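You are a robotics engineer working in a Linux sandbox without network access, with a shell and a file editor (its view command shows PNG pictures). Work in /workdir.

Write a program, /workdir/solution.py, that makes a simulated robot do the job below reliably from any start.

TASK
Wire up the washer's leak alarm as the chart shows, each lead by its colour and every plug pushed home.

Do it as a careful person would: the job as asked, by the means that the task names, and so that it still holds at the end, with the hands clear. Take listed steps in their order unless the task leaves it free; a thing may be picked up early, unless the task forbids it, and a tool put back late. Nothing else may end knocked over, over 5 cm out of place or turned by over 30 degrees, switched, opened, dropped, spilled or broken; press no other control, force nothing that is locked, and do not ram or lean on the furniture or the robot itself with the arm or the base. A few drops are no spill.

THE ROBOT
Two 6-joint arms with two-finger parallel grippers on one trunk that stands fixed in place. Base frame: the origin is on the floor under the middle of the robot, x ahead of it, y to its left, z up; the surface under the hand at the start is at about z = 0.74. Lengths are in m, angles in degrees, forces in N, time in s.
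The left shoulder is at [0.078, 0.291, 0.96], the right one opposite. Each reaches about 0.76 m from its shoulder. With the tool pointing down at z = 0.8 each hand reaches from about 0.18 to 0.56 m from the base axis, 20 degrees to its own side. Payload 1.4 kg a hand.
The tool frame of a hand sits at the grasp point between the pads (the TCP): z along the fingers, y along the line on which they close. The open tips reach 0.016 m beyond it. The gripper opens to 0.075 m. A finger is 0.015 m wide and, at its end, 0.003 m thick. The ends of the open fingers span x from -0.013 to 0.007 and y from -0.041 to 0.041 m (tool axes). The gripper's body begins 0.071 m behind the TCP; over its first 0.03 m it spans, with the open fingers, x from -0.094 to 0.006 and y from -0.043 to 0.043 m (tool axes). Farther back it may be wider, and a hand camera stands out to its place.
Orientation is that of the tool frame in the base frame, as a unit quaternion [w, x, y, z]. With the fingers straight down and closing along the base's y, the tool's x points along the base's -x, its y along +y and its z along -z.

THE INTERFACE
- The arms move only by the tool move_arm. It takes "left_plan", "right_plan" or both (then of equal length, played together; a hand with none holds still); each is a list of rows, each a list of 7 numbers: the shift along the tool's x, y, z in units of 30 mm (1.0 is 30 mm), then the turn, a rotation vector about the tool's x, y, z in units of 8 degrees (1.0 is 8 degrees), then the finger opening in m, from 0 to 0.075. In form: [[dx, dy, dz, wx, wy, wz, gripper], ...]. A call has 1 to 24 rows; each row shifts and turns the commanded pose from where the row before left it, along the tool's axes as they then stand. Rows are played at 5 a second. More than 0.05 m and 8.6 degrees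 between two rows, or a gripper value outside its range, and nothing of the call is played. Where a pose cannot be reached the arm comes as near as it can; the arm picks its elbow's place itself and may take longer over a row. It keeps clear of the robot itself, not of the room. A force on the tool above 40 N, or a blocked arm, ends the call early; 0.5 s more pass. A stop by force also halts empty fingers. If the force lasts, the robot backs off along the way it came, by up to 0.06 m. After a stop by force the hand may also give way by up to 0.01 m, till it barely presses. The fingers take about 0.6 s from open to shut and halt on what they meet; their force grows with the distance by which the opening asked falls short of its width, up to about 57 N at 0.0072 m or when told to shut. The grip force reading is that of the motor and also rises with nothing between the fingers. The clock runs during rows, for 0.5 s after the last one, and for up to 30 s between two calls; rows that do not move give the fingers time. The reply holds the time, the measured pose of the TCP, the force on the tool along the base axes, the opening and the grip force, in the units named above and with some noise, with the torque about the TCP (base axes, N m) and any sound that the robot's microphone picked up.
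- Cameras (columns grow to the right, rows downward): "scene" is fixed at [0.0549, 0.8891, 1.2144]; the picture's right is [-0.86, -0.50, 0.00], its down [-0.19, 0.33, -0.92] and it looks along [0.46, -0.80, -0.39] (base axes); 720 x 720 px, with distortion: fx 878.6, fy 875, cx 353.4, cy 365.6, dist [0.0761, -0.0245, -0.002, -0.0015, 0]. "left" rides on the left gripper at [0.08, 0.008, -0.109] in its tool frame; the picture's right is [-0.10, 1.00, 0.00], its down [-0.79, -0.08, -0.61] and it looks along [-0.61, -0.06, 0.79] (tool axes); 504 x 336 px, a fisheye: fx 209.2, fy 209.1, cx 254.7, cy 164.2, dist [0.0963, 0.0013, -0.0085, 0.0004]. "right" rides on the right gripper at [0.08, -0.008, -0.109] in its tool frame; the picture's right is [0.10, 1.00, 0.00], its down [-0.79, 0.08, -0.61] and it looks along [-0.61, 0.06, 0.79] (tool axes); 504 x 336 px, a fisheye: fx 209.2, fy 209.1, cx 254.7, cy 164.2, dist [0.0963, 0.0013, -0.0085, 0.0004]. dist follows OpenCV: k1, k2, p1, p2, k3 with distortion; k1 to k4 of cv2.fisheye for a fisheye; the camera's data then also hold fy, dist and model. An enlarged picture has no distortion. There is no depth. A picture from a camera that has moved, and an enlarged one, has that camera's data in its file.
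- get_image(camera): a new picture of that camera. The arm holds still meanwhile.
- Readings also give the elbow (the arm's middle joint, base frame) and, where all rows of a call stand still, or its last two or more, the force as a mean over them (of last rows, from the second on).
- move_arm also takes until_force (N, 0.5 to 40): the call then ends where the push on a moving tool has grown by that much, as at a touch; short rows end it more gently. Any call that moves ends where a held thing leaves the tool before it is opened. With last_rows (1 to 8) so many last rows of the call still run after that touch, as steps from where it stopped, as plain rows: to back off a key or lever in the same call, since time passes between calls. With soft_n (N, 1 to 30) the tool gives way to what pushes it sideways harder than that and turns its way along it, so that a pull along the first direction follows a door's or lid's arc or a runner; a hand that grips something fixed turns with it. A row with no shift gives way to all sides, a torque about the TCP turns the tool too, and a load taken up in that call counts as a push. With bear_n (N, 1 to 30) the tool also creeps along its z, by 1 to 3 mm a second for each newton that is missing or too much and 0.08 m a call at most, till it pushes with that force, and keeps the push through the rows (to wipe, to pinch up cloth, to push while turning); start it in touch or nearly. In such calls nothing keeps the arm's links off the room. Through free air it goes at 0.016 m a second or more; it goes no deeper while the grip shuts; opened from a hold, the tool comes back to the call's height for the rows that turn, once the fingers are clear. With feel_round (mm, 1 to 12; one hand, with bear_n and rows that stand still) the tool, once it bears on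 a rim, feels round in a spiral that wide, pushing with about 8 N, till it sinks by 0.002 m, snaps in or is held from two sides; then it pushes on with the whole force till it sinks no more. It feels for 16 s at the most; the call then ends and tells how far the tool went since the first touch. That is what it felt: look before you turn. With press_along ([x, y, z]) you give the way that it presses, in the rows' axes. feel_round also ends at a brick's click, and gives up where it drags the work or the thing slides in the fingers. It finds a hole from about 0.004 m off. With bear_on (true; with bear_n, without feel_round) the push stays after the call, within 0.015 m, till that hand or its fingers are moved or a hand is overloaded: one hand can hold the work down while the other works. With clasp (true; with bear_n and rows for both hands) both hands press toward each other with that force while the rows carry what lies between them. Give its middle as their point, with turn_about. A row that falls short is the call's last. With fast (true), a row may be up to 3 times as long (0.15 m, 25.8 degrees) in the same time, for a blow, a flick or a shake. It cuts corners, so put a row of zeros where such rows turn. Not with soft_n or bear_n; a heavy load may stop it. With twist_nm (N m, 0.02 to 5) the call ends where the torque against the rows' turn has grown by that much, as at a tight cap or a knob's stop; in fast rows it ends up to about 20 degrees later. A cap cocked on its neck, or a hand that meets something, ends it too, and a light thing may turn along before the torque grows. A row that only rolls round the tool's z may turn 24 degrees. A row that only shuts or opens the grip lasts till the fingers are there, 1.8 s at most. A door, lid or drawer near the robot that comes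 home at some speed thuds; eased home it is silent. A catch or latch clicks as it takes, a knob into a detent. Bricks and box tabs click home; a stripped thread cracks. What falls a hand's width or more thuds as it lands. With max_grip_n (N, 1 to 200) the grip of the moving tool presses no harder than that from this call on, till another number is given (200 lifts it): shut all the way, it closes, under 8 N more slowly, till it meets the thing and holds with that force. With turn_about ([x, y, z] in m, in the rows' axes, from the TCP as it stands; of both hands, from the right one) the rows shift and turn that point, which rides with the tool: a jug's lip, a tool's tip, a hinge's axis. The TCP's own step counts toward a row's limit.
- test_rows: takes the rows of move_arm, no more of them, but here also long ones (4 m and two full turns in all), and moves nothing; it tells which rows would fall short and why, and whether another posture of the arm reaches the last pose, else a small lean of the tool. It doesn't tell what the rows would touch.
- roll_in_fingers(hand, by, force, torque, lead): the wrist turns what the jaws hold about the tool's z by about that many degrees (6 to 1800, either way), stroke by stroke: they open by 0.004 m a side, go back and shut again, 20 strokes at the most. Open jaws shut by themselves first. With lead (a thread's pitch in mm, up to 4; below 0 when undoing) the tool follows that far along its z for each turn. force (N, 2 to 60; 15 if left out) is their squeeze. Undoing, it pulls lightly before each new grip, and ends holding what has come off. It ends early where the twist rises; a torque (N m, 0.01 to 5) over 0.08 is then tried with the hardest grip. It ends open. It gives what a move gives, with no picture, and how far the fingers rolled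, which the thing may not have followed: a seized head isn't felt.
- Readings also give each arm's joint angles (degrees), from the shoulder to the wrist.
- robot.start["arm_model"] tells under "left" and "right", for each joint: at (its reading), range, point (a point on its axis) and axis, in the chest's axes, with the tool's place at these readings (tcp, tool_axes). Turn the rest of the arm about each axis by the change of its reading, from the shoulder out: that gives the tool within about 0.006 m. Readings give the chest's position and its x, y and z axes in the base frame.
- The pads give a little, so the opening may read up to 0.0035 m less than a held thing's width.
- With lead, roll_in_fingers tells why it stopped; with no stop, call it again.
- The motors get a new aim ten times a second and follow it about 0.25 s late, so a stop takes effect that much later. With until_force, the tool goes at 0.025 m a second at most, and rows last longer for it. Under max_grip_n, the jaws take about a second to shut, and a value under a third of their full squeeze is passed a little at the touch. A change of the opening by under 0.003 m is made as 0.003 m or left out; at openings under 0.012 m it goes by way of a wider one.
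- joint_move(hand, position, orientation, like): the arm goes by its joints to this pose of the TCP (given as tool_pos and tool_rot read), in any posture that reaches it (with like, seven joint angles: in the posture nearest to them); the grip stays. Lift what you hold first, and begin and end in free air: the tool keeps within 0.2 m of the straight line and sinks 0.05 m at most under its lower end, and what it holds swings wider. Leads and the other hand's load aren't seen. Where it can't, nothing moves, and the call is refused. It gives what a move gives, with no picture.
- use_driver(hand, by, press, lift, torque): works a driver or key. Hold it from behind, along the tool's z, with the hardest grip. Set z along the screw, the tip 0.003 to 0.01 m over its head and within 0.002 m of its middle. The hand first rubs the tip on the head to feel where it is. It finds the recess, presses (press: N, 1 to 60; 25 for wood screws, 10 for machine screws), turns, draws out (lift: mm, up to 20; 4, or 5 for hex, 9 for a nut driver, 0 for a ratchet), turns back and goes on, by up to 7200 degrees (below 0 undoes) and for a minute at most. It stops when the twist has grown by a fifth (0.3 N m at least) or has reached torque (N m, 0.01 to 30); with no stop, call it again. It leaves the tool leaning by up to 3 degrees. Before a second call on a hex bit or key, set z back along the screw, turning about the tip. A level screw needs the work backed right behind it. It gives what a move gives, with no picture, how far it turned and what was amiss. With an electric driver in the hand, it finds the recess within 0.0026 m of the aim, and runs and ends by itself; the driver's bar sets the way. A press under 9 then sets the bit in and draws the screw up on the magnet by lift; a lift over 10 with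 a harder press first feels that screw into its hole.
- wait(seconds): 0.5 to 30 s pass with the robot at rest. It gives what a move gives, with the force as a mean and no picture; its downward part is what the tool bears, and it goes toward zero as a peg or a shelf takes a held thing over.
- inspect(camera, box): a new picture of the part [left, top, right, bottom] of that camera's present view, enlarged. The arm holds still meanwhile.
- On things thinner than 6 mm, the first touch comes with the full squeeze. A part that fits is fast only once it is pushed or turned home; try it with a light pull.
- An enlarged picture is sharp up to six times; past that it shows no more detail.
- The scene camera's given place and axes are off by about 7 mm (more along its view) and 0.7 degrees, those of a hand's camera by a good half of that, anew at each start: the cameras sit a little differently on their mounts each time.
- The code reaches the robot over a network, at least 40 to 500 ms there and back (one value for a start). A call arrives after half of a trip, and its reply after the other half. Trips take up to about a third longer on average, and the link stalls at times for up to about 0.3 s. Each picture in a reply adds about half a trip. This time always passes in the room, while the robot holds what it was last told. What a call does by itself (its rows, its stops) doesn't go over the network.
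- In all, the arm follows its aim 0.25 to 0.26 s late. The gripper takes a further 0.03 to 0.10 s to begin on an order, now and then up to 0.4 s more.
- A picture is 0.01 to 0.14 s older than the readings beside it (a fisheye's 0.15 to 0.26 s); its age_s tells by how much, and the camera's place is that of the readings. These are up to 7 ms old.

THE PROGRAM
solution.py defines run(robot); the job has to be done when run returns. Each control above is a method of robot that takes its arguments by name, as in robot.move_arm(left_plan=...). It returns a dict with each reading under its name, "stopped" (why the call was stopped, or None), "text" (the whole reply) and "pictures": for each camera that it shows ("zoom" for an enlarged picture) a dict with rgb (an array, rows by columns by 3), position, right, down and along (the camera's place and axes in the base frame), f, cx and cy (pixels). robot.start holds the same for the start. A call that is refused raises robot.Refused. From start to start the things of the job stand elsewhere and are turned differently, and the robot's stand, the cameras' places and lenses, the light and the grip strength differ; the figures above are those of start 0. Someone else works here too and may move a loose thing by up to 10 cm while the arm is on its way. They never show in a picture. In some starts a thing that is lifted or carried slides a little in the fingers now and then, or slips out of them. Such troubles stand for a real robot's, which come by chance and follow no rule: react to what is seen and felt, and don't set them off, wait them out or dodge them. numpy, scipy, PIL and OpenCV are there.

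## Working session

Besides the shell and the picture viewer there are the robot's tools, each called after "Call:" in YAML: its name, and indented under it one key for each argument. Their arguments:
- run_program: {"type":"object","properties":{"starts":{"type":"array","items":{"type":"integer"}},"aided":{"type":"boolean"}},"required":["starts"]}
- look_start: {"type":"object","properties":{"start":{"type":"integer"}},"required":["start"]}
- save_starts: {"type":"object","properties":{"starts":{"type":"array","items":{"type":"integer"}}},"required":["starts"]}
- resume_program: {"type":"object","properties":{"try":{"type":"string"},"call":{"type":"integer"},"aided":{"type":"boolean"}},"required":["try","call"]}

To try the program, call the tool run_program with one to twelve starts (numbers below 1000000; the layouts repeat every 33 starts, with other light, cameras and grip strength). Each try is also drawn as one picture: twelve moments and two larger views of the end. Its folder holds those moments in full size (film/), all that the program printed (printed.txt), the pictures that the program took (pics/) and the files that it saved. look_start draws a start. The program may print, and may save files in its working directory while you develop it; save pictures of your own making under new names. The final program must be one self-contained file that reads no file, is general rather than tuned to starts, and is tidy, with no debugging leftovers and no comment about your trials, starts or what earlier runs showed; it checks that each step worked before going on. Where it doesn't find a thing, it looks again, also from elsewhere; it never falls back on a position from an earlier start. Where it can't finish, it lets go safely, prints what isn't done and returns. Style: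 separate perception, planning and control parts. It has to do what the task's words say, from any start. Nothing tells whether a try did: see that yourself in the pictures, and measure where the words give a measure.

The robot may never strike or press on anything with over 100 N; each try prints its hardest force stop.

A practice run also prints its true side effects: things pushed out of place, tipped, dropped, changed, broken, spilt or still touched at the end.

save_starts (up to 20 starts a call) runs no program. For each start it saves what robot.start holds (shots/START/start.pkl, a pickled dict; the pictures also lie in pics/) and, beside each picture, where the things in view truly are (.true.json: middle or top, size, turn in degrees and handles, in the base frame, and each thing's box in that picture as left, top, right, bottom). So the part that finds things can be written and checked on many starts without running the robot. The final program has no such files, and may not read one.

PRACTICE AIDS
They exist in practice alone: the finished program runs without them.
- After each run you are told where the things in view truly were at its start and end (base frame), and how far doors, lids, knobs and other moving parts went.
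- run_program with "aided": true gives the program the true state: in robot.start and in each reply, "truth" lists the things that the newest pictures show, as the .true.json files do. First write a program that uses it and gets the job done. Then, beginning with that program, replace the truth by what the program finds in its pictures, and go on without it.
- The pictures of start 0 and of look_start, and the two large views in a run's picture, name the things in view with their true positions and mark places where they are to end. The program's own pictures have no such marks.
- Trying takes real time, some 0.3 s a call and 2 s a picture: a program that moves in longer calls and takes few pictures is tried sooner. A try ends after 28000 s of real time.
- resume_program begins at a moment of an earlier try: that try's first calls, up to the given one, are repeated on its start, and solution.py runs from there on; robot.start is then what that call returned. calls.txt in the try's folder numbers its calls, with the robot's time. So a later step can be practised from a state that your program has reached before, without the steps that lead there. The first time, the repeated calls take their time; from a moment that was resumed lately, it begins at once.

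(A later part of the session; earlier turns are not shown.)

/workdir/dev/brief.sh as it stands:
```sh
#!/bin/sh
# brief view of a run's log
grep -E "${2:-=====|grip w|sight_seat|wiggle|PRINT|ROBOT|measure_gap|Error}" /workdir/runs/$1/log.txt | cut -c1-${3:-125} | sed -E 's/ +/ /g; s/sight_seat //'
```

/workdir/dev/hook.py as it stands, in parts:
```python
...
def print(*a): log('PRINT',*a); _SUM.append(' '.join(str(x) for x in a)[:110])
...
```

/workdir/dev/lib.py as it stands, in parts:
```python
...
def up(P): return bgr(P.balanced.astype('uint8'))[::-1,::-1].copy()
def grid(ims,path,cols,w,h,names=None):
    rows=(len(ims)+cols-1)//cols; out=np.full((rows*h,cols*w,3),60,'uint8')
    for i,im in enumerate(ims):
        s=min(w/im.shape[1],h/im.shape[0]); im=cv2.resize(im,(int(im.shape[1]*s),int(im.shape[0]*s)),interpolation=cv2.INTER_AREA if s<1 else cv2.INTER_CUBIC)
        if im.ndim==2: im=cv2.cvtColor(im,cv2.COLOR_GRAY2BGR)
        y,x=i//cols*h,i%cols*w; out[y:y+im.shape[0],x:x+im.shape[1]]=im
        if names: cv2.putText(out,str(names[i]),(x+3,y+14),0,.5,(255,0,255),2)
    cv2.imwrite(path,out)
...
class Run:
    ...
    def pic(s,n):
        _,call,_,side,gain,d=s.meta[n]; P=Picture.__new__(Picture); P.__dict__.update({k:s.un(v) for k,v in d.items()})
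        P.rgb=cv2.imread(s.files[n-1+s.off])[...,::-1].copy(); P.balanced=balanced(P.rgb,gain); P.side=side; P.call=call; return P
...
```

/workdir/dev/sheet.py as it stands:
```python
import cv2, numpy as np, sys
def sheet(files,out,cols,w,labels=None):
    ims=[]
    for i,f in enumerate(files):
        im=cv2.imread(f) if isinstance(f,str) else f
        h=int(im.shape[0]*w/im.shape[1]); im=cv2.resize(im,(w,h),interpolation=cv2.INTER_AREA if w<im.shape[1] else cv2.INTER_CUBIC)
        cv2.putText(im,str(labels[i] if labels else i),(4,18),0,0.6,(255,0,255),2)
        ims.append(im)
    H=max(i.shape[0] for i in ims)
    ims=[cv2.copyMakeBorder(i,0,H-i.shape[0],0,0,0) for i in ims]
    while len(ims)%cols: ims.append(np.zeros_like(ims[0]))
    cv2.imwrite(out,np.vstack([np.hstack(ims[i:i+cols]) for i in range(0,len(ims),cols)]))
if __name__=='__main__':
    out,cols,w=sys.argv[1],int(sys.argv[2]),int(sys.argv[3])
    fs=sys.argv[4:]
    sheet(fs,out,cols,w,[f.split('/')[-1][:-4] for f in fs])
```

```bash
cd /workdir; cat src/d_plug.py; sed -n 1,148p src/e_kin.py
```

```text
# ======================================================================================
# Perception: colours, plugs and fingers
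# ======================================================================================

TABLE_COLOUR = np.array([205.0, 190.0, 155.0])
HUES = {"blue": (220, 30, 0.30), "green": (128, 38, 0.28), "red": (2, 13, 0.50), "yellow": (47, 9, 0.58),
        "orange": (24, 9, 0.68)}  # middle and spread of the hue, least saturation


def ramp(value, middle, width):
    return np.clip(0.5 + (value - middle) / width, 0, 1)


def likeness(rgb, colour):
    """How much (0 to 1) white-balanced pixels look like a lead of this colour."""
    hue, saturation, value = np.moveaxis(cv2.cvtColor(rgb.astype(np.float32) / 255, cv2.COLOR_RGB2HSV), -1, 0)
    if colour == "black":
        return ramp(-value, -0.36, 0.14) * ramp(-saturation * value, -0.15, 0.06)
    middle, spread, least = HUES[colour]
    off = np.abs((hue - middle + 180) % 360 - 180)
    return ramp(-off, -spread, 6) * ramp(saturation, least, 0.16) * ramp(value, 0.28 if colour == "yellow" else 0.1, 0.1)


def table_likeness(rgb):
    """How much (0 to 1) white-balanced pixels look like the bare table."""
    total = rgb.sum(-1) + 1.0
    tint = np.abs(rgb / total[..., None] - TABLE_COLOUR / TABLE_COLOUR.sum()).max(-1)
    return (ramp(-tint, -0.035, 0.02) * ramp(total, 300, 60)).astype(np.float32)


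def balanced(rgb, gain):
    """The picture under the camera's gains, made as bright as usual where it shows enough of the table."""
    rgb = rgb * gain
    few = rgb[::6, ::6]
    table = few[table_likeness(few) > 0.9]
    if len(table) > 0.3 * few[..., 0].size:
        rgb *= TABLE_COLOUR / np.median(table, 0)
    return np.minimum(rgb, 255).astype(np.float32)


def white_balance(picture):
    """Gains for red, green and blue that give the table its usual colour in a picture from above it."""
    below = picture.pose.p[:2] + np.random.default_rng(0).uniform([0.03, -0.2], [0.2, 0.2], (3000, 2))
    uv = picture.pixels(picture.pose.inv(np.c_[below, np.full(len(below), TABLE_Z)]))
    colours = sample(picture.rgb, uv[picture.inside(uv)][None])[0].astype(float)
    brightness = colours.sum(1)
    return TABLE_COLOUR / np.median(colours[brightness > 0.7 * np.percentile(brightness, 80)], 0)


def find_edges(picture, colour, uv, normals, reach):
    """Along each outward normal, how far off (pixels) the colour's region ends, and whether it does."""
    step, side = 0.5, 8
    along = np.arange(-reach - side * step, reach + side * step + 0.01, step)
    tangents = normals[:, ::-1] * [1, -1]
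    line = uv[:, None] + along[None, :, None] * normals[:, None]
    rgb = np.mean([sample(picture.balanced, line + k * tangents[:, None]) for k in (-1, 0, 1)], 0)
    total = np.cumsum(np.pad(likeness(rgb, colour), ((0, 0), (1, 0))), 1)
    at = np.arange(side, len(along) - side)
    drop = ((total[:, at] - total[:, at - side]) - (total[:, at + side + 1] - total[:, at + 1])) / side
    rough = at[np.argmax(drop - 0.15 * np.abs(along[at]) / reach, 1)]
    slope = np.linalg.norm(np.gradient(cv2.GaussianBlur(rgb, (7, 1), 1.2), axis=1), axis=2)
    near = rough[:, None] + np.arange(-4, 5)
    strength = np.take_along_axis(slope, near, 1)
    strength = np.maximum(strength - 0.6 * strength.max(1, keepdims=True), 0) + 1e-9
    offsets = (strength * along[near]).sum(1) / strength.sum(1)
    return offsets, (drop.max(1) > 0.45) & picture.inside(uv, 5)


def rim(picture, plug, profile):
    """The outline of a turned part: points in the plug's frame, their outward normals, and its polygon."""
    angles = np.linspace(0, 2 * np.pi, 60, endpoint=False)
    points = np.array([(s, r * np.cos(a), r * np.sin(a)) for s, r in profile for a in angles]) * MM
    uv = picture.pixels(plug(points)).astype(np.float32)
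    order = cv2.convexHull(uv, returnPoints=False)[:, 0]
    order = np.r_[order, order[0]]
    length = np.r_[0, np.cumsum(np.linalg.norm(np.diff(uv[order], axis=0), axis=1))]

    def resample(values, where):
        return np.column_stack([np.interp(where % length[-1], length, column) for column in values[order].T])

    where = np.linspace(0, length[-1], 100 if profile is PLUG_PROFILE else 40, endpoint=False)
    normals = unit((resample(uv, where + 1) - resample(uv, where - 1))[:, ::-1] * [1, -1])
    normals *= np.sign(((resample(uv, where) - uv.mean(0)) * normals).sum(1, keepdims=True))
    return resample(points, where), normals, uv[order]


def plug_outline(picture, plug):
    """Where a plug in this pose (in the camera) would stand out from its background."""
    def clear_of(polygon, points):
        return np.array([cv2.pointPolygonTest(polygon, tuple(p), True) < -2 for p in picture.pixels(plug(points))])

    body, body_normals, body_polygon = rim(picture, plug, PLUG_PROFILE)
    relief, relief_normals, _ = rim(picture, plug, RELIEF_PROFILE)
    tail = rim(picture, plug, [RELIEF_PROFILE[0], (-36.0, 3.3), (-60.0, 5.0)])[2]
    keep_body = clear_of(tail, body)
    keep_relief = clear_of(body_polygon, relief) & (relief[:, 0] > -35.5 * MM)
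    return np.r_[body[keep_body], relief[keep_relief]], np.r_[body_normals[keep_body], relief_normals[keep_relief]]


def body_ends(points):
    """Which points of a plug's outline belong to the front and to the rear end of its body."""
    behind = -points[:, 0] / MM
    return behind < 0.8, (behind > BODY_LENGTH - 1.5) & (behind < BODY_LENGTH + 0.1)


PlugFit = namedtuple("PlugFit", "pose front rear seen")


def fit_plug(picture, colour, guess, prior, visible=None, reaches=(4.0, 2.0, 1.0, 0.6)):
    """Fits the plug's outline to the picture; prior gives further residuals for a pose.

    Tells also which share of the front end, of the rear end and of the whole outline was matched.
    """
    plug = guess
    for reach in reaches:
        points, normals = plug_outline(picture, plug)
        if visible is not None:
            keep = visible(plug(points))
            points, normals = points[keep], normals[keep]
        if len(points) < 12:
            return PlugFit(plug, 0.0, 0.0, 0.0)
        per_mm = picture.focal[0] * MM / plug.p[2]
        uv = picture.pixels(plug(points))
        offsets, found = find_edges(picture, colour, uv, normals, max(reach * per_mm, 2.0))
        target = uv + offsets[:, None] * normals
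        noise = max(0.2 * per_mm, 0.7) * max(reach, 1.0)

        def moved(change, start=plug):
            return Pose(start.R @ rot([0, *change[:2]]), start.p + change[2:])

        def misses(change):
            return ((picture.pixels(moved(change)(points)) - target) * normals).sum(1) / noise

        def cost(change):
            miss = misses(change)[found]
            return np.r_[0.5 * miss / np.sqrt(1 + (miss / 2) ** 2), prior(moved(change)), change / 0.3]

        change = least_squares(cost, np.zeros(5), x_scale=[0.02] * 2 + [0.001] * 3, method="lm").x
        good = found & (np.abs(misses(change)) < 2.2)
        plug = moved(change)
    return PlugFit(plug, *(float(good[end].sum() / max(end.sum(), 1)) for end in body_ends(points)), float(good.mean()))


def fit_fingers(picture, tool, opening):
    """The tool's true pose in the camera, from the outline of the open fingers; None if it is not plain."""
    corners = np.array(FINGER_EDGE)
    edge = np.vstack([np.linspace(a, b, n)[1:-1] for a, b, n in zip(corners, corners[1:], (22, 12))])
    outward = np.gradient(edge, axis=0)[:, ::-1] * [-1, 1]
    edge, outward = np.r_[edge, [(1.6, 16.0)] * 3], np.r_[unit(outward), [(0.0, 1.0)] * 3]
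    points = np.array([(FINGER_BACK, s * (opening / MM / 2 + y), z) for s in (1, -1) for y, z in edge]) * MM
    outward = np.array([(0.0, s * y, z) for s in (1, -1) for y, z in outward]) * MM
    for reach in (10.0, 5.0, 2.5, 1.0, 0.7):
        uv = picture.pixels(tool(points))
        along = unit(picture.pixels(tool(points + np.cross(outward, [1, 0, 0]))) - uv)
        normals = along[:, ::-1] * [1, -1]
        normals *= np.sign(((picture.pixels(tool(points + outward)) - uv) * normals).sum(1, keepdims=True))
        per_mm = picture.focal[0] * MM / tool.p[2]
        offsets, found = find_edges(picture, "black", uv, normals, reach * per_mm)

        def misses(shift, start=tool):
            return (((picture.pixels(start(points) + shift) - uv) * normals).sum(1) - offsets) / per_mm

        shift = least_squares(lambda s: np.r_[misses(s)[found] / (0.15 * reach), s / 0.02], np.zeros(3),
                              loss="cauchy", x_scale=MM).x
        good = found & (np.abs(misses(shift)) < 0.4)
        tool = tool.shifted(shift)
    return tool if good.reshape(2, -1).mean(1).min() > 0.6 else None


def between_fingers(picture, tool, points):
    """Which points (camera frame) of a held plug are seen free of the fingers."""
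    eye, spots = tool.inv.p, tool.inv(points)
    back = eye + (spots - eye) * ((FINGER_BACK * MM - eye[0]) / (spots[:, :1] - eye[0]))
    gap = (BODY_RADIUS - 1.2) * MM
    covered = (spots[:, 0] < FINGER_BACK * MM) & (back[:, 2] < 17 * MM) & (np.abs(back[:, 1]) > gap)
    return ~covered & (np.abs(spots[:, 1]) < gap)


def held_pose(x, z, pitch):
    """A plug between the pads: its body's middle at x, z (tool frame), its pin at this angle from -x towards z."""
    axis = np.array([-np.cos(pitch), 0.0, np.sin(pitch)])
    return Pose(np.column_stack([axis, [0, 1, 0], np.cross(axis, [0, 1, 0])]),
                np.array([x, 0.0, z]) + axis * BODY_LENGTH / 2 * MM)


def fit_held(picture, colour, tool, guess):
    """The pose (tool frame) of a plug in the shut fingers, from its two ends.

    The fingers shade it, so the ends are found as sharp changes of colour of the right shape.
    """
    smooth = cv2.GaussianBlur(np.sqrt(picture.balanced / 255) * 255, (0, 0), 1.0)
    slopes = [cv2.Sobel(smooth, cv2.CV_32F, dx, 1 - dx) / 8 for dx in (1, 0)]
    own = cv2.GaussianBlur(np.maximum(likeness(picture.balanced, colour), 0.7 * likeness(picture.balanced, "black")),
                           (0, 0), 1.5)
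    middle = guess([-BODY_LENGTH / 2 * MM, 0, 0])
    start = np.array([middle[0], middle[2], np.arctan2(guess.R[2, 0], -guess.R[0, 0])])
    sight = unit(middle - tool.inv.p)[[0, 2]]
    per_mm = picture.focal[0] * MM / tool(middle)[2]

    def pose_of(v):
        across, deeper, turn, sideways = v
        x, z = start[:2] + deeper * sight + across * np.array([-sight[1], sight[0]])
        return held_pose(x, z, start[2] + turn).shifted([0, sideways, 0])

    def outline(v):
        plug = tool @ pose_of(v)
        points, normals = plug_outline(picture, plug)
        keep = np.logical_or(*body_ends(points)) & between_fingers(picture, tool, plug(points))
        return points[keep], normals[keep], picture.pixels(plug(points[keep]))

    def edginess(uv, normals):
        slope = sum(sample(s, uv) * normals[..., k, None] for k, s in enumerate(slopes))
        drop = sample(own, uv - 3 * normals) - sample(own, uv + 3 * normals)
        return np.sqrt(np.minimum(np.linalg.norm(slope, axis=2), 25) / 25) * np.clip(0.55 + 0.7 * drop, 0.1, 1)

    best, best_score = None, -1.0
    shifts = np.arange(-7, 7.01, 0.25) * MM
    for turn in np.radians(np.arange(-15, 15.01, 1.0)):
        points, normals, uv = outline((0, 0, turn, 0))
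        front = points[:, 0] > -10 * MM
        if min(front.sum(), (~front).sum()) < 3:
            continue
        motion = (picture.pixels((tool @ pose_of((MM, 0, turn, 0)))(points)) - uv) / MM
        value = edginess(uv + shifts[:, None, None] * motion, normals[None])
        score = value[:, front].mean(1) + value[:, ~front].mean(1) - (shifts / 0.03) ** 2 - (turn / 1.2) ** 2
        if score.max() > best_score:
            best, best_score = np.array([shifts[score.argmax()], 0, turn, 0]), score.max()
    if best is None:
        return PlugFit(guess, 0.0, 0.0, 0.0)
    for reach in (0.7, 0.5, 0.4):
        points, normals, uv = outline(best)
        along = np.linspace(-reach, reach, 21) * per_mm
        value = edginess(uv[None] + along[:, None, None] * normals[None], normals[None])
        found = value.max(0) > 0.2
        sharp = np.linalg.norm(sum(sample(s, uv[None] + along[:, None, None] * normals[None]) * normals[:, k, None]
                                   for k, s in enumerate(slopes)), axis=2) * (value > 0.6 * value.max(0))
        sharp = np.maximum(sharp - 0.75 * sharp.max(0), 0) + 1e-9
        target = uv + ((sharp * along[:, None]).sum(0) / sharp.sum(0))[:, None] * normals

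        def misses(v):
            return ((picture.pixels((tool @ pose_of(v))(points)) - target) * normals).sum(1) / per_mm

        def cost(v):
            miss = misses(v)[found] / 0.2
            return np.r_[0.5 * miss / np.sqrt(1 + (miss / 2) ** 2), v / [0.01, 0.001, 0.3, 0.0004]]

        best = least_squares(cost, best, x_scale=[MM, MM, 0.02, MM], method="lm").x
    good, front = found & (np.abs(misses(best)) < 0.3), points[:, 0] > -10 * MM
    return PlugFit(pose_of(best), *(float(good[part].sum() / max(part.sum(), 1)) for part in (front, ~front)),
                   float(best_score / 2))


class Hold:
    """A plug in the shut fingers. Its height and pitch are known from the grasp; pictures tell the rest."""

    LOOKS_RAISED = np.radians(2.4)  # the pitch that the shading of a plug's ends feigns

    def __init__(self, colour, pose):
        self.colour, self.pose, self.looked = colour, pose, None

    def update(self, picture):
        """Takes in a close picture and tells whether the plug was plain in it."""
        fit = fit_held(picture, self.colour, picture.fingers, self.looked or self.pose)
        if min(fit.front, fit.rear) < 0.5:
            return False
        tail = np.array([-BODY_LENGTH * MM, 0, 0])
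        if self.looked is None:
            turn = (self.pose.inv @ fit.pose).R[2, 0] - self.LOOKS_RAISED
            eye, rear = self.pose.inv([picture.fingers.inv.p, fit.pose(tail)])
            rear = self.pose([rear[0] + (eye[0] - rear[0]) * rear[2] / (rear[2] - eye[2]), rear[1], 0])
            least = np.radians(4.0)
        else:
            turn = (self.looked.inv @ fit.pose).R[2, 0]
            rear = self.pose(tail) + fit.pose(tail) - self.looked(tail)
            least = np.radians(1.7)
        axes = self.pose.R @ rot([0, -turn * (abs(turn) > least), 0])
        self.pose, self.looked = Pose(axes, rear - axes @ tail), fit.pose
        return True


def spot_siren(picture):
    """Roughly where the orange siren stands (base frame), or None."""
    xs, ys = np.arange(0.3, 0.8, 0.004), np.arange(-0.55, 0.35, 0.004)
    grid = np.stack(np.broadcast_arrays(xs[:, None], ys[None], TABLE_Z + 0.055), -1)
    uv = picture.pixels(picture.pose.inv(grid))
    orange = cv2.GaussianBlur(likeness(sample(picture.balanced, uv), "orange") * picture.inside(uv), (0, 0), 5)
    _, best, _, (column, row) = cv2.minMaxLoc(orange)
    return grid[row, column] if best > 0.25 else None


# ======================================================================================
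# Planning: kinematics
# ======================================================================================

JOINTS = [0, 1, 3, 4, 5, 6]
STIFFNESS = np.array([80.0, 80.0, 80.0, 10.0, 10.0, 10.0])  # N m per radian


class Chain:
    """The six joints of an arm as the motors report them (base frame, radians)."""

    def __init__(self, start, side):
        model = start["arm_model"][side]
        chest = Pose(np.transpose(start["chest axes"]), start["chest position"])
        self.at = np.radians(np.array(model["at"])[JOINTS])
        self.limits = np.radians(np.array(model["range"])[JOINTS])
        self.points = chest(np.array(model["point"])[JOINTS])
        self.axes = unit(np.array(model["axis"])[JOINTS] @ chest.R.T)
        self.tool = Pose(Rotation.from_matrix(chest.R @ np.transpose(model["tool_axes"])).as_matrix(),
                         chest(model["tcp"]))
        self.shoulder = self.points[0]

    def links(self, q):
        pose, axes, points = Pose(), [], []
        for axis, point, angle in zip(self.axes, self.points, q - self.at):
            axes.append(pose.R @ axis)
            points.append(pose(point))
            turn = rot(axis * angle)
            pose = pose @ Pose(turn, point - turn @ point)
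        return pose @ self.tool, np.array(axes), np.array(points)

    def pose(self, q):
        return self.links(q)[0]

    def slopes(self, q, point=None):
        """The tool's pose, and its turn and a point's shift for each joint."""
        pose, axes, points = self.links(q)
        return pose, np.r_[axes.T, np.cross(axes, (pose.p if point is None else point) - points).T]

    def guess(self, pose):
        """Joint angles of the right posture for a pose."""
        away = pose.p - self.shoulder
        azimuth, yaw = np.arctan2(away[1], away[0]), np.arctan2(-pose.R[0, 1], pose.R[1, 1])
        return np.array([-azimuth, 0.6, 1.7, 0.5, np.pi / 2, np.clip(wrap(yaw - azimuth), -2.0, 2.0)])

    def solve(self, pose, near=None, margin=0.05):
        """Joint angles for a pose, at least margin from their limits; None where there are none."""
        q = self.guess(pose) if near is None else near
        for _ in range(40):
            now, slopes = self.slopes(q)
            miss = pose.minus(now)
            if np.abs(miss).max() < 1e-5:
                return q if self.allows(q, margin) else None
            step = np.linalg.solve(slopes.T @ slopes + 1e-7 * np.eye(6), slopes.T @ miss)
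            q = np.clip(q + step * min(1.0, 0.4 / np.abs(step).max()), *(self.limits + [-0.02, 0.02]).T)
        return None

    def allows(self, q, margin):
        return bool(((q > self.limits[:, 0] + margin) & (q < self.limits[:, 1] - margin)).all())


class Hand:
    """Where an arm's fingers and camera truly are for given joint readings."""

    DOUBT = np.r_[np.radians([1.5] * 6), np.radians([1.5] * 3), [3 * MM] * 3]

    def __init__(self, start, side):
        self.side, self.chain = side, Chain(start, side)
        self.mount = self.chain.tool.inv @ Picture(start["pictures"][side]).read
        self.fingers = self.mount.inv @ Pose(p=FINGER_SHIFT * MM)  # in the camera
        self.errors = np.zeros(12)  # of the joint readings, and of the gripper on the wrist

    def offset(self, errors):
        return Pose(p=FINGER_SHIFT * MM).nudged(errors[6:])

    def pose(self, q, errors=None):
        errors = self.errors if errors is None else errors
        return self.chain.pose(q + errors[:6]) @ self.offset(errors)

    def camera(self, q, errors=None):
        return self.pose(q, errors) @ self.fingers.inv

    def solve(self, pose, near=None, margin=0.05):
        """Joint readings at which the fingers have this pose, or None."""
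        q = self.chain.solve(pose @ self.offset(self.errors).inv, None if near is None else near + self.errors[:6], 0)
        return q - self.errors[:6] if q is not None and self.chain.allows(q - self.errors[:6], margin) else None

    def strain(self, q, point, force):
        """How far the soft joints have to be commanded beyond q to press with a force at a point."""
        return self.chain.slopes(q + self.errors[:6], point)[1][3:].T @ force / STIFFNESS

    def line(self, q_from, q_to, step):
        """Joint readings along a straight line of the fingers, in steps of at most this length."""
        a, b = self.pose(q_from), self.pose(q_to)
        count = int(np.ceil(max(np.linalg.norm(b.p - a.p) / step, np.abs(q_to - q_from).max() / (3.5 * step), 1)))
        path = []
        for share in np.arange(1, count) / count:
            q = q_from + share * (q_to - q_from)
            straight = self.solve(Pose(self.pose(q).R, a.p + share * (b.p - a.p)), q, 0.02)
            path.append(q if straight is None else straight)
        return path + [q_to]


class Calibration:
    """Estimates the board's place and both hands' errors together, from sightings of the board's front."""

    SLOP = np.r_[np.radians([0.5] * 3), [1.5 * MM] * 3]

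    def __init__(self, hands, place):
        self.hands = hands
        self.state = np.r_[place[:2], TABLE_Z + SOCKET_HEIGHT * MM, 0.0, np.zeros(12 * len(hands))]
        self.spread = np.diag(np.r_[0.05, 0.05, 0.3 * MM, 0.3, np.tile(Hand.DOUBT, len(hands))] ** 2)

    @property
    def board(self):
        return self.board_of(self.state)

    @staticmethod
    def board_of(state):
        return Pose(rot(UP * state[3]), state[:3])

    def expected(self, hand, q, state):
        errors = state[4:].reshape(-1, 12)[self.hands.index(hand)]
        return hand.camera(q, errors).inv @ self.board_of(state)

    def update(self, hand, q, fit):
        """Takes in a sighting and returns the board's best pose in that camera; None if it is implausible."""
        noise = np.linalg.inv(fit.information + np.diag([1.0] * 3 + [10.0] * 3)) * 4
        state = self.state
        for _ in range(2):
            expected = self.expected(hand, q, state)
            slopes = np.column_stack([self.expected(hand, q, state + step).minus(expected) / 1e-5
                                      for step in np.eye(len(state)) * 1e-5])
            lever = np.eye(6)
            lever[3:, :3] = np.cross(np.eye(3), expected.p - hand.fingers.p).T
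            total = slopes @ self.spread @ slopes.T + lever @ np.diag(self.SLOP**2) @ lever.T + noise
            surprise = fit.board.minus(expected) + slopes @ (state - self.state)
            weighed = np.linalg.solve(total, surprise)
            state = self.state + self.spread @ slopes.T @ weighed
        if surprise @ weighed > 150:
            return None
        self.state = state
        self.spread = self.spread - self.spread @ slopes.T @ np.linalg.solve(total, slopes @ self.spread)
        for each, errors in zip(self.hands, state[4:].reshape(-1, 12)):
            each.errors = errors
        return fit.board.nudged(-noise @ weighed)
```

```bash
cd /workdir; for s in 0 1 2; do echo "--- $s"; dev/brief.sh 033_start$s '=====|survey|PRINT|ROBOT|Error' 210; done
```

```text
--- 0
[20 p9] survey [0.34 0.18] yel 0.383,0.022 8 s1.41 c0.00; gre 0.441,0.068 -12 s1.41 c0.00; gre 0.413,-0.027 -8 s1.40 c0.01; red 0.509,0.380 -16 s1.40 c0.00; blu 0.372,0.204 -8 s1.37 c0.00; blu 0.356,0.112 -8 
[23 p10] survey [ 0.34 -0.08] gre 0.443,0.058 -12 s1.40 c0.00; yel 0.385,-0.072 4 s1.39 c0.00; gre 0.402,-0.034 -8 s1.39 c0.00; blu 0.351,0.104 -8 s1.36 c0.00
[23 p10] connect ===== yellow -> siren right [ 0.385 -0.072] yaw 4 tilt 30 behind 0.000
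[57 p23] survey [ 0.34 -0.01] gre 0.410,-0.030 -8 s1.40 c0.00; yel 0.387,0.028 20 s1.40 c0.00; blu 0.367,0.201 -8 s1.38 c0.01; blu 0.351,0.110 -8 s1.35 c0.00; gre 0.438,0.065 -12 s1.33 c0.01
[57 p23] connect ===== yellow -> controller siren left [0.387 0.028] yaw 20 tilt 30 behind 0.000
[104 p41] survey [0.39 0.02] gre 0.406,-0.029 -8 s1.40 c0.00; blu 0.373,0.203 -8 s1.38 c0.01; blu 0.356,0.111 -8 s1.36 c0.00; gre 0.445,0.067 -8 s1.31 c0.31
[104 p41] connect ===== green -> sensor right [ 0.406 -0.029] yaw -8 tilt 30 behind 0.000
[147 p57] survey [ 0.39 -0.01] gre 0.449,0.004 40 s1.40 c0.00; blu 0.373,0.200 -8 s1.36 c0.01; blu 0.357,0.109 -8 s1.35 c0.00; bla 0.208,0.017 96 s1.03 c0.05; bla 0.208,-0.036 -92 s0.92 c0.05
[147 p57] connect ===== green -> controller sensor left [0.449 0.004] yaw 40 tilt 30 behind 0.000
[183 p70] survey [ 0.18 -0.01] 
[185 p71] survey [0.34 0.05] blu 0.373,0.204 -8 s1.37 c0.00; blu 0.358,0.112 -8 s1.34 c0.00
[188 p72] survey [ 0.34 -0.08] blu 0.356,0.110 -8 s1.37 c0.00
[191 p73] survey [0.34 0.18] red 0.512,0.376 -16 s1.40 c0.00
[194 p74] survey [ 0.37 -0.37] 
[197 p75] survey [0.38 0.45] red 0.491,0.364 -20 s1.22 c0.00; bla 0.200,0.291 -96 s0.90 c0.45
[197 p75] PRINT Trying again: the black lead cannot be taken
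--- 1
[20 p9] survey [0.33 0.18] red 0.458,0.400 16 s1.42 c0.03; gre 0.426,-0.030 12 s1.40 c0.03; gre 0.406,0.059 12 s1.39 c0.00; blu 0.353,0.200 20 s1.34 c0.00; blu 0.383,0.113 20 s1.32 c0.00
[23 p10] survey [ 0.34 -0.08] yel 0.362,-0.086 20 s1.38 c0.00; yel 0.392,-0.174 20 s1.37 c0.00; blu 0.382,0.108 20 s1.37 c0.00
[23 p10] connect ===== blue -> cold valve left [0.353 0.2 ] yaw 20 tilt 30 behind 0.000
[69 p27] survey [0.34 0.15] gre 0.420,-0.028 12 s1.39 c0.01; gre 0.392,0.060 12 s1.38 c0.00; blu 0.384,0.115 -36 s1.34 c0.00; yel 0.357,-0.074 12 s0.91 c0.05
[69 p27] connect ===== blue -> controller cold left [0.384 0.115] yaw -36 tilt 30 behind 0.000
[99 p38] survey [0.38 0.02] gre 0.400,0.058 16 s1.40 c0.00; gre 0.414,-0.033 16 s1.39 c0.00; yel 0.356,-0.083 20 s1.39 c0.00; yel 0.387,-0.170 20 s1.38 c0.00
[99 p38] connect ===== green -> sensor right [ 0.414 -0.033] yaw 16 tilt 30 behind 0.000
[131 p49] survey [ 0.36 -0.02] yel 0.357,-0.084 20 s1.41 c0.00; yel 0.389,-0.172 20 s1.40 c0.00; gre 0.398,0.031 60 s1.39 c0.00; bla 0.194,-0.029 -100 s0.96 c0.10
[131 p49] connect ===== green -> controller sensor left [0.398 0.031] yaw 60 tilt 30 behind 0.000
[177 p68] survey [ 0.16 -0.03] 
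[180 p69] survey [ 0.34 -0.08] yel 0.388,-0.175 20 s1.34 c0.06; yel 0.366,-0.085 16 s1.13 c0.13
[183 p70] survey [0.34 0.05] 
[185 p71] survey [0.33 0.18] red 0.453,0.403 16 s1.41 c0.04
[188 p72] survey [ 0.37 -0.37] yel 0.393,-0.171 20 s1.40 c0.10
[191 p73] survey [0.36 0.45] red 0.455,0.392 12 s1.39 c0.00; red 0.431,0.481 16 s1.38 c0.00; bla 0.195,0.342 -92 s0.85 c0.49
[191 p73] shift ===== black left [0.187 0.455] yaw 90 tilt 15 behind 0.115 TO left [0.428 0.391] yaw 42 tilt 15 behind 0.115
[193 p74] PRINT Trying again: the black lead is not where it was seen
--- 2
[20 p9] survey [0.37 0.24] gre 0.461,0.066 0 s1.39 c0.01; gre 0.455,0.159 4 s1.39 c0.00; blu 0.465,0.217 -4 s1.31 c0.00; blu 0.469,0.308 -4 s1.30 c0.00; red 0.592,0.463 32 s0.81 c0.05
[23 p10] survey [ 0.38 -0.02] gre 0.440,0.158 4 s1.41 c0.00; yel 0.401,-0.122 -8 s1.39 c0.00; yel 0.411,-0.032 -8 s1.39 c0.00; bla 0.239,-0.067 -96 s1.10 c0.41; bla 0.239,-0.014 96 s0.91 c0.59
[23 p10] connect ===== yellow -> controller siren left [ 0.411 -0.032] yaw -8 tilt 30 behind 0.000
[56 p21] survey [ 0.36 -0.06] yel 0.403,-0.119 -56 s1.42 c0.00; gre 0.456,0.068 4 s1.41 c0.00; gre 0.442,0.158 4 s1.41 c0.05
[56 p21] connect ===== yellow -> siren right [ 0.403 -0.119] yaw -56 tilt 30 behind 0.000
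[99 p36] survey [0.42 0.11] gre 0.451,0.155 4 s1.38 c0.00; gre 0.455,0.063 0 s1.37 c0.00; blu 0.465,0.307 0 s1.34 c0.02; blu 0.461,0.214 0 s1.32 c0.00
[99 p36] connect ===== green -> controller sensor left [0.455 0.063] yaw 0 tilt 30 behind 0.000
[122 p41] PRINT Trying again: the left arm did not get where it was sent
[125 p41] survey [ 0.21 -0.04] 
[128 p42] survey [ 0.37 -0.02] gre 0.438,0.159 4 s1.41 c0.00; gre 0.430,0.090 12 s1.40 c0.04; bla 0.233,-0.027 96 s0.86 c0.50
[131 p43] survey [0.37 0.11] blu 0.464,0.214 0 s1.33 c0.00; blu 0.468,0.306 0 s1.33 c0.00
[133 p44] survey [0.37 0.24] 
[133 p44] shift ===== black right [ 0.233 -0.027] yaw 96 tilt 15 behind 0.000 TO right [ 0.344 -0.053] yaw 6 tilt 15 behind 0.000
[136 p45] PRINT Trying again: the black lead is not where it was seen
[139 p46] survey [0.44 0.26] red 0.611,0.473 36 s1.40 c0.00; gre 0.444,0.155 0 s1.39 c0.00; blu 0.460,0.214 -4 s1.33 c0.00; blu 0.465,0.306 -4 s1.32 c0.00; gre 0.431,0.084 4 s1.07 c0.10
[139 p46] connect ===== blue -> cold valve left [0.465 0.306] yaw -4 tilt 30 behind 0.000
```

```bash
cd /workdir; for s in 1 2; do echo "--- $s"; dev/brief.sh 033_start$s '=====|wiggle|sight_seat|measure_gap|PRINT' 120 | awk '/wiggle/{if(prev!="")print prev; print; prev=""; next} /front/{prev=$0; next} {print}'; done
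```

```text
--- 1
[23 p10] connect ===== blue -> cold valve left [0.353 0.2 ] yaw 20 tilt 30 behind 0.000
[53 p19] front [-17.7 0.1 -0.6] tip [ 0.1 -0.7] yp [0.1 0.6]
[54 p19] wiggle F 6.0 [] encgap 7.4 w 12.2
[56 p21] front [-7. 0.2 -0.9] tip [ 0.1 -0.6] yp [-0.7 -1.2]
[57 p21] wiggle F 13 [] encgap 1.8 w 12.2
[59 p23] front [-2.2 0.1 -0.3] tip [-0. -1.1] yp [-0.4 3.2]
[60 p23] wiggle F 16 [] encgap 0.0 w 12.2
[62 p25] front [ 0.2 -0.2 0.3] tip [-0.3 0.3] yp [-0.3 -0.1]
[63 p25] wiggle F 16 ['snap'] encgap -0.9 w 12.2
[67 p26] measure_gap 1.5
[69 p27] connect ===== blue -> controller cold left [0.384 0.115] yaw -36 tilt 30 behind 0.000
[89 p34] front [-16.1 0.7 0.7] tip [0.8 0.8] yp [ 0.2 -0.3]
[90 p34] wiggle F 6.0 [] encgap 5.2 w 12.5
[92 p36] front [-4.7 -0.3 1.5] tip [-0.2 1.8] yp [ 0.1 -1.2]
[93 p36] wiggle F 13 ['snap'] encgap -0.8 w 12.5
[97 p37] measure_gap -0.4
[99 p38] connect ===== green -> sensor right [ 0.414 -0.033] yaw 16 tilt 30 behind 0.000
[121 p45] front [-18.5 -0.8 -0.8] tip [-0.8 -0.8] yp [0.1 0.1]
[122 p45] wiggle F 6.0 [] encgap 7.6 w 12.2
[124 p47] front [-7.6 -0.7 0.5] tip [-0.7 0.7] yp [-0. -0.7]
[125 p47] wiggle F 13 ['snap'] encgap 2.7 w 12.2
[129 p48] measure_gap -0.3
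[131 p49] connect ===== green -> controller sensor left [0.398 0.031] yaw 60 tilt 30 behind 0.000
[157 p57] front [-17.7 0.5 0.2] tip [0.5 0.2] yp [-0.2 -0.3]
[158 p57] wiggle F 6.0 [] encgap 7.6 w 12.5
[160 p59] front [-7.7 0. -0.1] tip [0. 0.] yp [-0.1 -0.5]
[161 p59] wiggle F 13 [] encgap 6.0 w 12.5
[163 p61] front [-5.7 0.3 0.6] tip [0.2 0.6] yp [-0.3 0.1]
[164 p61] wiggle F 16 [] encgap 5.0 w 12.5
[166 p63] front [-5.2 0.3 0.5] tip [0.2 0.5] yp [-0.2 0. ]
[167 p63] wiggle F 16 [] encgap 5.0 w 12.5
[169 p65] front [-4.8 -0. 0.2] tip [-0.1 0.6] yp [-0.5 -2. ]
[170 p65] wiggle F 16 [] encgap 2.9 w 12.5
[172 p67] front [-3. 0.1 0.5] tip [ 0. -0.1] yp [-0.2 2.6]
[173 p67] wiggle F 20 ['snap'] encgap 0.9 w 12.5
[177 p68] measure_gap -0.5
[191 p73] shift ===== black left [0.187 0.455] yaw 90 tilt 15 behind 0.115 TO left [0.428 0.391] yaw 42 tilt 15 behind 0
[193 p74] PRINT Trying again: the black lead is not where it was seen
--- 2
[23 p10] connect ===== yellow -> controller siren left [ 0.411 -0.032] yaw -8 tilt 30 behind 0.000
[45 p17] front [-17.7 -0.4 -0.7] tip [-0.4 -0.7] yp [0. 0.2]
[46 p17] wiggle F 6.0 [] encgap 5.4 w 12.2
[48 p19] front [-5.2 0.3 0.4] tip [0.4 0.6] yp [ 0.2 -0.9]
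[49 p19] wiggle F 13 ['snap'] encgap -0.1 w 12.2
[53 p20] measure_gap 0.0
[56 p21] connect ===== yellow -> siren right [ 0.403 -0.119] yaw -56 tilt 30 behind 0.000
[88 p32] front [-16.2 0.2 0.4] tip [0.2 0.4] yp [-0. -0.3]
[89 p32] wiggle F 6.0 [] encgap 8.9 w 12.5
[91 p34] front [-7.5 0.1 -1.5] tip [ 0.1 -1.4] yp [-0.2 -0.3]
[92 p34] wiggle F 13 ['snap'] encgap 1.1 w 12.5
[96 p35] measure_gap 0.4
[99 p36] connect ===== green -> controller sensor left [0.455 0.063] yaw 0 tilt 30 behind 0.000
[122 p41] PRINT Trying again: the left arm did not get where it was sent
[133 p44] shift ===== black right [ 0.233 -0.027] yaw 96 tilt 15 behind 0.000 TO right [ 0.344 -0.053] yaw 6 tilt 15 beh
[136 p45] PRINT Trying again: the black lead is not where it was seen
[139 p46] connect ===== blue -> cold valve left [0.465 0.306] yaw -4 tilt 30 behind 0.000
[165 p55] front [-18.6 -0.3 -0.9] tip [-0.3 -1. ] yp [0.1 0.4]
[166 p55] wiggle F 6.0 [] encgap 8.0 w 12.2
[168 p57] front [-7.5 0.5 -1.1] tip [ 0.4 -0.8] yp [-0.4 -1.2]
[169 p57] wiggle F 13 [] encgap 2.8 w 12.2
[171 p59] front [-3. 0.3 -0.5] tip [ 0.2 -1.1] yp [-0.1 2.5]
[172 p59] wiggle F 16 [] encgap 1.7 w 12.2
[174 p61] front [-1.6 -0.2 -0.3] tip [-0.2 -0.3] yp [-0. 0.2]
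[175 p61] wiggle F 16 [] encgap 1.3 w 12.2
[177 p63] front [-1.3 0.2 -0.7] tip [ 0.1 -0.1] yp [-0.3 -2.3]
[178 p63] wiggle F 16 [] encgap 0.5 w 12.5
[180 p65] front [-0.6 0.1 -0.3] tip [ 0. -0.9] yp [-0.1 2.4]
[181 p65] wiggle F 20 ['snap'] encgap -2.3 w 12.5
[185 p66] measure_gap 0.1
```

```bash
cd /workdir; grep -E '^\[(11[0-9]|12[0-5]) ' runs/033_start2/log.txt | cut -c1-170; sed -n 116,126p runs/033_start2/calls.txt | cut -c1-200
```

```text
[112 p39]   grip w 12.5 z 18.1 F [-2.3, 1.4, 6.1]
[113 p39]    TRUE [0.464, 0.07, 0.747] yaw 4.0 tilt 90 [0.739, 0.755]
[113 p40]   fit_held [-21.6   0.3  28.5] -35.3 from [-20.7   0.   28.7] -33.2 q 0.94 1.00 0.51 dtip [0.6 0.3 0.1]
[113 p40]    hold [-23.    0.3  32.7] -37.7 moved [ 4.1  0.3 -2.1] setback 15.2 [2.7 4.5]
[118 p40]   grip w 12.5 z 17.8 F [-2.1, 1.5, 5.4]
[119 p40]    TRUE [0.465, 0.077, 0.747] yaw 6.0 tilt 90 [0.739, 0.755]
[119 p41]   fit_held [-20.7   0.5  31. ] -38.2 from [-20.9   0.   30.4] -36.2 q 1.00 0.75 0.46 dtip [ 0.2  0.5 -1. ]
[119 p41]    hold [-20.7   0.5  32.9] -40.6 moved [ 1.3  0.5 -2.1] setback 13.2 [3.1 4.4]
[122 p41] PRINT Trying again: the left arm did not get where it was sent
[125 p41]   survey [ 0.21 -0.04] 
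116 181.8 s move_arm
117 183.1 s move_arm
118 184.4 s move_arm
119 184.6 s inspect
120 186.0 s move_arm
121 188.9 s move_arm
122 189.8 s joint_move
123 191.4 s move_arm
124 192.8 s move_arm
125 194.3 s move_arm
126 197.9 s move_arm
```

```bash
cd /workdir; ls runs/033_start2 runs/033_start2/film; cat > dev/t17.py <<'E'
exec(open('/workdir/dev/lib.py').read())
R=Run('033_start2')
grid([up(R.pic(n)) for n in (36,37,38,39,40,41,42,43)],'view/a.png',4,400,330,[36,37,38,39,40,41,42,43])
E
python dev/t17.py
```

```text
runs/033_start2:
calls.txt
film
film.png
log.pkl
log.txt
pics
printed.txt
solution.py
state125step.pkl
state136step.pkl
state149enter.pkl
state168press_home.pkl
state23step.pkl
state35enter.pkl
state48press_home.pkl
state53step.pkl
state66enter.pkl
state91press_home.pkl
state96step.pkl

runs/033_start2/film:
00_0s.png
01_23s.png
02_42s.png
03_68s.png
04_84s.png
05_103s.png
06_122s.png
07_147s.png
08_176s.png
09_224s.png
10_263s.png
11_301s.png
```

View /workdir/view/a.png

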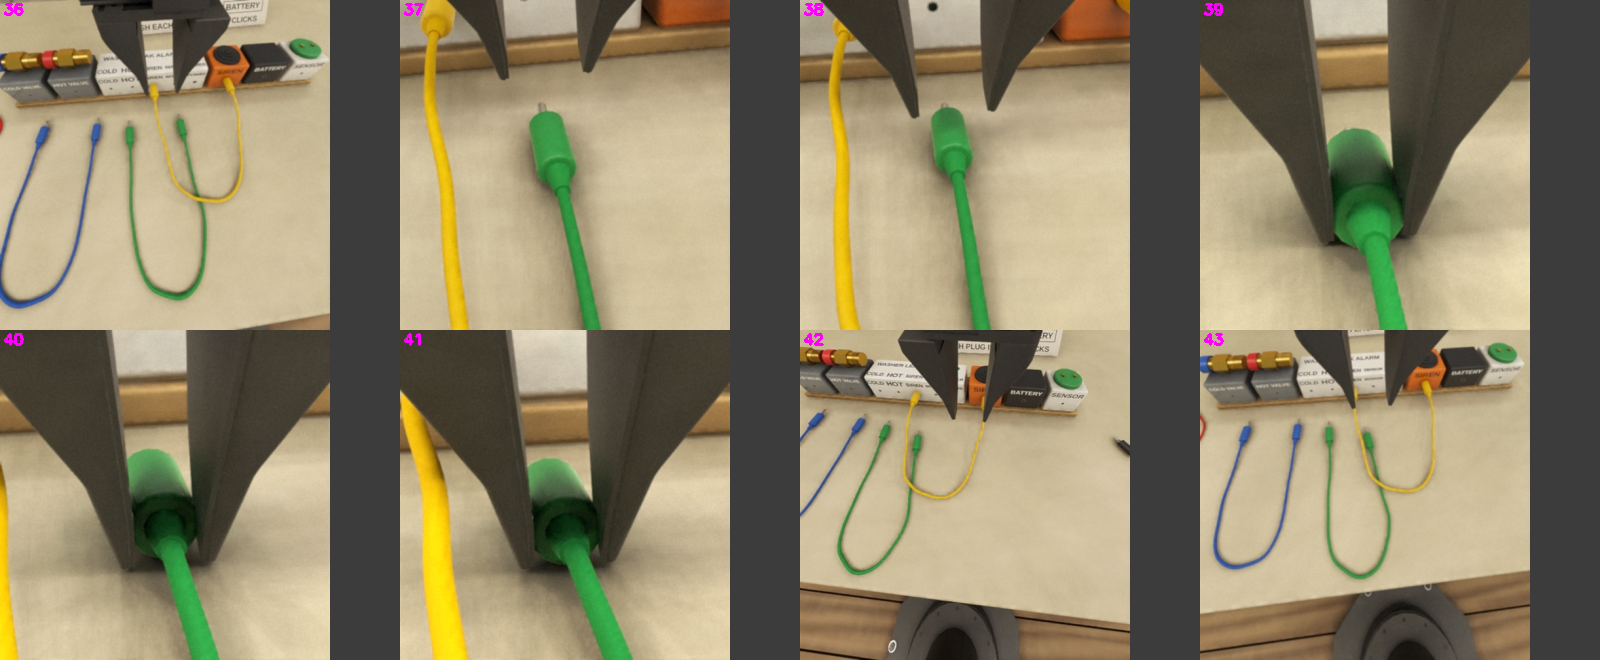

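```bash
cd /workdir; grep -E '^\[(9[6-9]|10[0-9]|11[0-3]) ' runs/033_start2/log.txt | cut -c1-170; head -c 600 runs/033_start2/calls.txt; ls runs/033_start2/pics | tail -3
```

```text
[96 p35]   locate_face 24 marks ['sensor', ' power', 'attery'] e 0.77
[96 p35]   measure_gap 0.4
[99 p36]   survey [0.42 0.11] gre 0.451,0.155 4 s1.38 c0.00; gre 0.455,0.063 0 s1.37 c0.00; blu 0.465,0.307 0 s1.34 c0.02; blu 0.461,0.214 0 s1.32 c0.00
[99 p36] connect ===== green -> controller sensor left [0.455 0.063] yaw 0 tilt 30 behind 0.000
[101 p37]   measure_plug [0.463  0.0625 0.7462] [ 2.2 -0.6  0.1] d [-4.1  0.6 -0.7] q 1.00 1.00 1.00
[102 p37]   settle [ 1.2 -0.6  2.7] [-0.2 -0.3  0.1]
[103 p38]   measure_plug [0.4619 0.0625 0.7461] [ 2.2 -0.6  0.1] d [-5.   0.5 -0.8] q 1.00 1.00 1.00
[106 p38]   grip w 12.8 z 18.8 F [-0.6, 0.7, 4.2]
[107 p38]    TRUE [0.462, 0.063, 0.747] yaw 2.0 tilt 90 [0.74, 0.754]
[107 p39]   fit_held [-19.3  -0.1  26.9] -28.0 from [-20.1   0.   26.7] -30.0 q 1.00 1.00 0.80 dtip [-0.6 -0.1 -0.2]
[107 p39]    hold [-17.2  -0.1  24.9] -30.0 moved [-3.4 -0.1 -0. ] setback 6.9 [ 2.2 -0. ]
[112 p39]   grip w 12.5 z 18.1 F [-2.3, 1.4, 6.1]
[113 p39]    TRUE [0.464, 0.07, 0.747] yaw 4.0 tilt 90 [0.739, 0.755]
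[113 p40]   fit_held [-21.6   0.3  28.5] -35.3 from [-20.7   0.   28.7] -33.2 q 0.94 1.00 0.51 dtip [0.6 0.3 0.1]
[113 p40]    hold [-23.    0.3  32.7] -37.7 moved [ 4.1  0.3 -2.1] setback 15.2 [2.7 4.5]
1 1.8 s move_arm
2 2.0 s inspect
3 4.8 s move_arm
4 7.9 s move_arm
5 8.1 s inspect
6 10.8 s move_arm
7 11.0 s inspect
8 14.6 s move_arm
9 14.9 s inspect
10 18.3 s move_arm
11 18.5 s inspect
12 23.2 s move_arm
13 26.2 s move_arm
14 26.4 s inspect
15 28.8 s move_arm
16 29.1 s inspect
17 31.7 s move_arm
18 32.0 s inspect
19 34.9 s move_arm
20 35.1 s inspect
21 38.0 s move_arm
22 41.8 s move_arm
23 42.1 s inspect
24 46.5 s move_arm
25 50.7 s move_arm
26 51.0 s inspect
27 52.7 s move_arm
28 53.9 s move_arm
29 54.1 s inspect
30 55.8 s move_arm
31 57.2 s move_arm
32 58.5 s move_arm
33 58.9 s inspect
213_zoom.png
219_zoom.json
219_zoom.png
```

```bash
cd /workdir; cat > solution.py <<'E'
import numpy as np
def run(robot):
    def show(t,r): print(t, r['left_tool_pos'], r['left_joint angles'], r['left_wrist_force'], r['stopped'])
    show('start',robot.start)
    r=robot.move_arm(left_plan=[[0,0,0,0,0,0,0.024]]*2); print(r['text'][:900]); show('open',r)
    r=robot.move_arm(left_plan=[[0,0,-.5,0,0,0,0.024]]*4+[[0,0,0,0,0,0,0.024]]*2); show('up',r)
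E
```

```text
(no output)
```

Call:
resume_program:
  try: "033_start2"
  call: 107

```text
start 2: the program ran to its end; ended at 172 s after 2 calls; force stops 0; side effects: none; picture: runs/034_start2/film.png
truly, at the start (base frame, m): blue lead middle [0.359, 0.264, 0.743]; blue plug middle [0.473, 0.305, 0.747], turned -93.0 degrees; blue plug middle [0.469, 0.213, 0.747], turned -93.0 degrees; red lead middle [0.498, 0.446, 0.743]; red plug middle [0.565, 0.546, 0.747], turned -56.0 degrees; red plug middle [0.616, 0.47, 0.747], turned -56.0 degrees; yellow lead middle [0.301, -0.067, 0.743]; yellow plug middle [0.418, -0.037, 0.747], turned -98.0 degrees; yellow plug middle [0.406, -0.128, 0.747], turned -98.0 degrees; green lead middle [0.349, 0.103, 0.743]; green plug middle [0.458, 0.154, 0.747], turned -87.0 degrees; green plug middle [0.463, 0.063, 0.747], turned -87.0 degrees; black lead middle [0.393, -0.4, 0.743]; black plug middle [0.464, -0.304, 0.747], turned -59.0 degrees; black plug middle [0.511, -0.383, 0.747], turned -59.0 degrees
truly, at the end (base frame, m): blue lead middle [0.359, 0.264, 0.743]; blue plug middle [0.473, 0.305, 0.747], turned -93.0 degrees; blue plug middle [0.469, 0.213, 0.747], turned -93.0 degrees; red lead middle [0.498, 0.446, 0.743]; red plug middle [0.565, 0.546, 0.747], turned -56.0 degrees; red plug middle [0.616, 0.47, 0.747], turned -56.0 degrees; yellow lead middle [0.416, 0.035, 0.759]; yellow plug middle [0.524, 0.106, 0.778], turned -90.0 degrees; yellow plug middle [0.524, -0.037, 0.778], turned -90.0 degrees; green lead middle [0.349, 0.103, 0.743]; green plug middle [0.458, 0.154, 0.747], turned -87.0 degrees; green plug middle [0.463, 0.062, 0.747], turned -89.0 degrees; black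 lead middle [0.393, -0.4, 0.743]; black plug middle [0.464, -0.304, 0.747], turned -59.0 degrees; black plug middle [0.511, -0.383, 0.747], turned -59.0 degrees; wiring chart middle [0.836, -0.032, 0.873], turned -88.0 degrees
start [0.4448, 0.0549, 0.7613] [35.8, 41.1, 0.0, 103.6, 9.7, 107.8, 35.4] [-0.4, 0.7, 5.2] None
clock: 169.6
left_tool_pos: [0.4468, 0.054, 0.7626]
left_tool_rot: [0.27, -0.033, 0.962, -0.006]
left_wrist_force: [0.6, 1.2, -0.3]
left_mean force: [0.47, 0.03, 0.25]
left_moment: [0.01, 0.02, 0.0]
left_gripper_width: 0.0241
left_gripper_force: 0.1
left_joint angles: [35.8, 41.0, 0.0, 103.5, 9.3, 108.0, 35.5]
left_elbow: [0.217, 0.187, 1.1591]
left hand out of reach, approached as far as the arm can: row 1 (row 1: the arm can't take that pose from this posture; short by 0.0 m and 4.0 degrees)
right_tool_pos: [0.2865, -0.4232, 1.0046]
right_tool_rot: [0.329, -0.013, 0.944, -0.021]
right_wrist_force: [1.4, -0.5, 0.1]
right_mean force: [0.93, -0.15, 0.16]
right_moment: [-0.02, -0.02, -0.02]
right_gripper_width: 0.0244
right_gripper_force: 0.1
right_joint angles: [-36.4, -26.0, 0.0, 123.7, 48.8, 69.8, -32.0]
right_elbow: [-0.017, -0.2429, 1.197]
left joints allow a turn about the tool's z o
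open [0.4468, 0.054, 0.7626] [35.8, 41.0, 0.0, 103.5, 9.3, 108.0, 35.5] [0.6, 1.2, -0.3] None
up [0.4016, 0.0627, 0.7917] [38.6, 30.4, 0.0, 113.6, 11.3, 108.8, 38.1] [0.6, -0.8, 0.0] None
```

```bash
cd /workdir; cat > solution.py <<'E'
import numpy as np
def run(robot):
    def show(t,r): print(t, r['left_tool_pos'], r['left_joint angles'], r['left_wrist_force'], r['stopped'])
    show('start',robot.start)
    r=robot.move_arm(left_plan=[[0,0,-.5,0,0,0,0.0]]*4+[[0,0,0,0,0,0,0.0]]*2); show('up',r)
    r=robot.move_arm(left_plan=[[0,0,0,0,0,0,0.024]]*2);  show('open',r)
E
```

```text
(no output)
```

Call:
resume_program:
  try: "033_start2"
  call: 107

```text
start 2: the program ran to its end; ended at 171 s after 2 calls; force stops 0; side effects: none; picture: runs/035_start2/film.png
truly, at the start (base frame, m): blue lead middle [0.359, 0.264, 0.743]; blue plug middle [0.473, 0.305, 0.747], turned -93.0 degrees; blue plug middle [0.469, 0.213, 0.747], turned -93.0 degrees; red lead middle [0.498, 0.446, 0.743]; red plug middle [0.565, 0.546, 0.747], turned -56.0 degrees; red plug middle [0.616, 0.47, 0.747], turned -56.0 degrees; yellow lead middle [0.301, -0.067, 0.743]; yellow plug middle [0.418, -0.037, 0.747], turned -98.0 degrees; yellow plug middle [0.406, -0.128, 0.747], turned -98.0 degrees; green lead middle [0.349, 0.103, 0.743]; green plug middle [0.458, 0.154, 0.747], turned -87.0 degrees; green plug middle [0.463, 0.063, 0.747], turned -87.0 degrees; black lead middle [0.393, -0.4, 0.743]; black plug middle [0.464, -0.304, 0.747], turned -59.0 degrees; black plug middle [0.511, -0.383, 0.747], turned -59.0 degrees
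truly, at the end (base frame, m): blue lead middle [0.359, 0.264, 0.743]; blue plug middle [0.473, 0.305, 0.747], turned -93.0 degrees; blue plug middle [0.469, 0.213, 0.747], turned -93.0 degrees; red lead middle [0.498, 0.446, 0.743]; red plug middle [0.565, 0.546, 0.747], turned -56.0 degrees; red plug middle [0.616, 0.47, 0.747], turned -56.0 degrees; yellow lead middle [0.416, 0.035, 0.759]; yellow plug middle [0.524, 0.106, 0.778], turned -90.0 degrees; yellow plug middle [0.524, -0.037, 0.778], turned -90.0 degrees; green lead middle [0.333, 0.117, 0.743]; green plug middle [0.458, 0.154, 0.747], turned -88.0 degrees; green plug middle [0.431, 0.064, 0.747], turned -91.0 degrees; black lead middle [0.393, -0.4, 0.743]; black plug middle [0.464, -0.304, 0.747], turned -59.0 degrees; black plug middle [0.511, -0.383, 0.747], turned -59.0 degrees; wiring chart middle [0.836, -0.032, 0.873], turned -88.0 degrees
start [0.4449, 0.055, 0.7612] [35.8, 41.1, 0.0, 103.6, 9.7, 107.8, 35.4] [-0.6, 0.2, 3.9] None
up [0.4057, 0.0607, 0.7935] [38.2, 32.8, 0.0, 107.9, 17.9, 108.0, 37.4] [1.6, -1.3, -2.1] None
open [0.405, 0.061, 0.7936] [38.2, 32.8, 0.0, 107.9, 18.1, 108.0, 37.7] [0.2, 0.0, -1.4] None
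```

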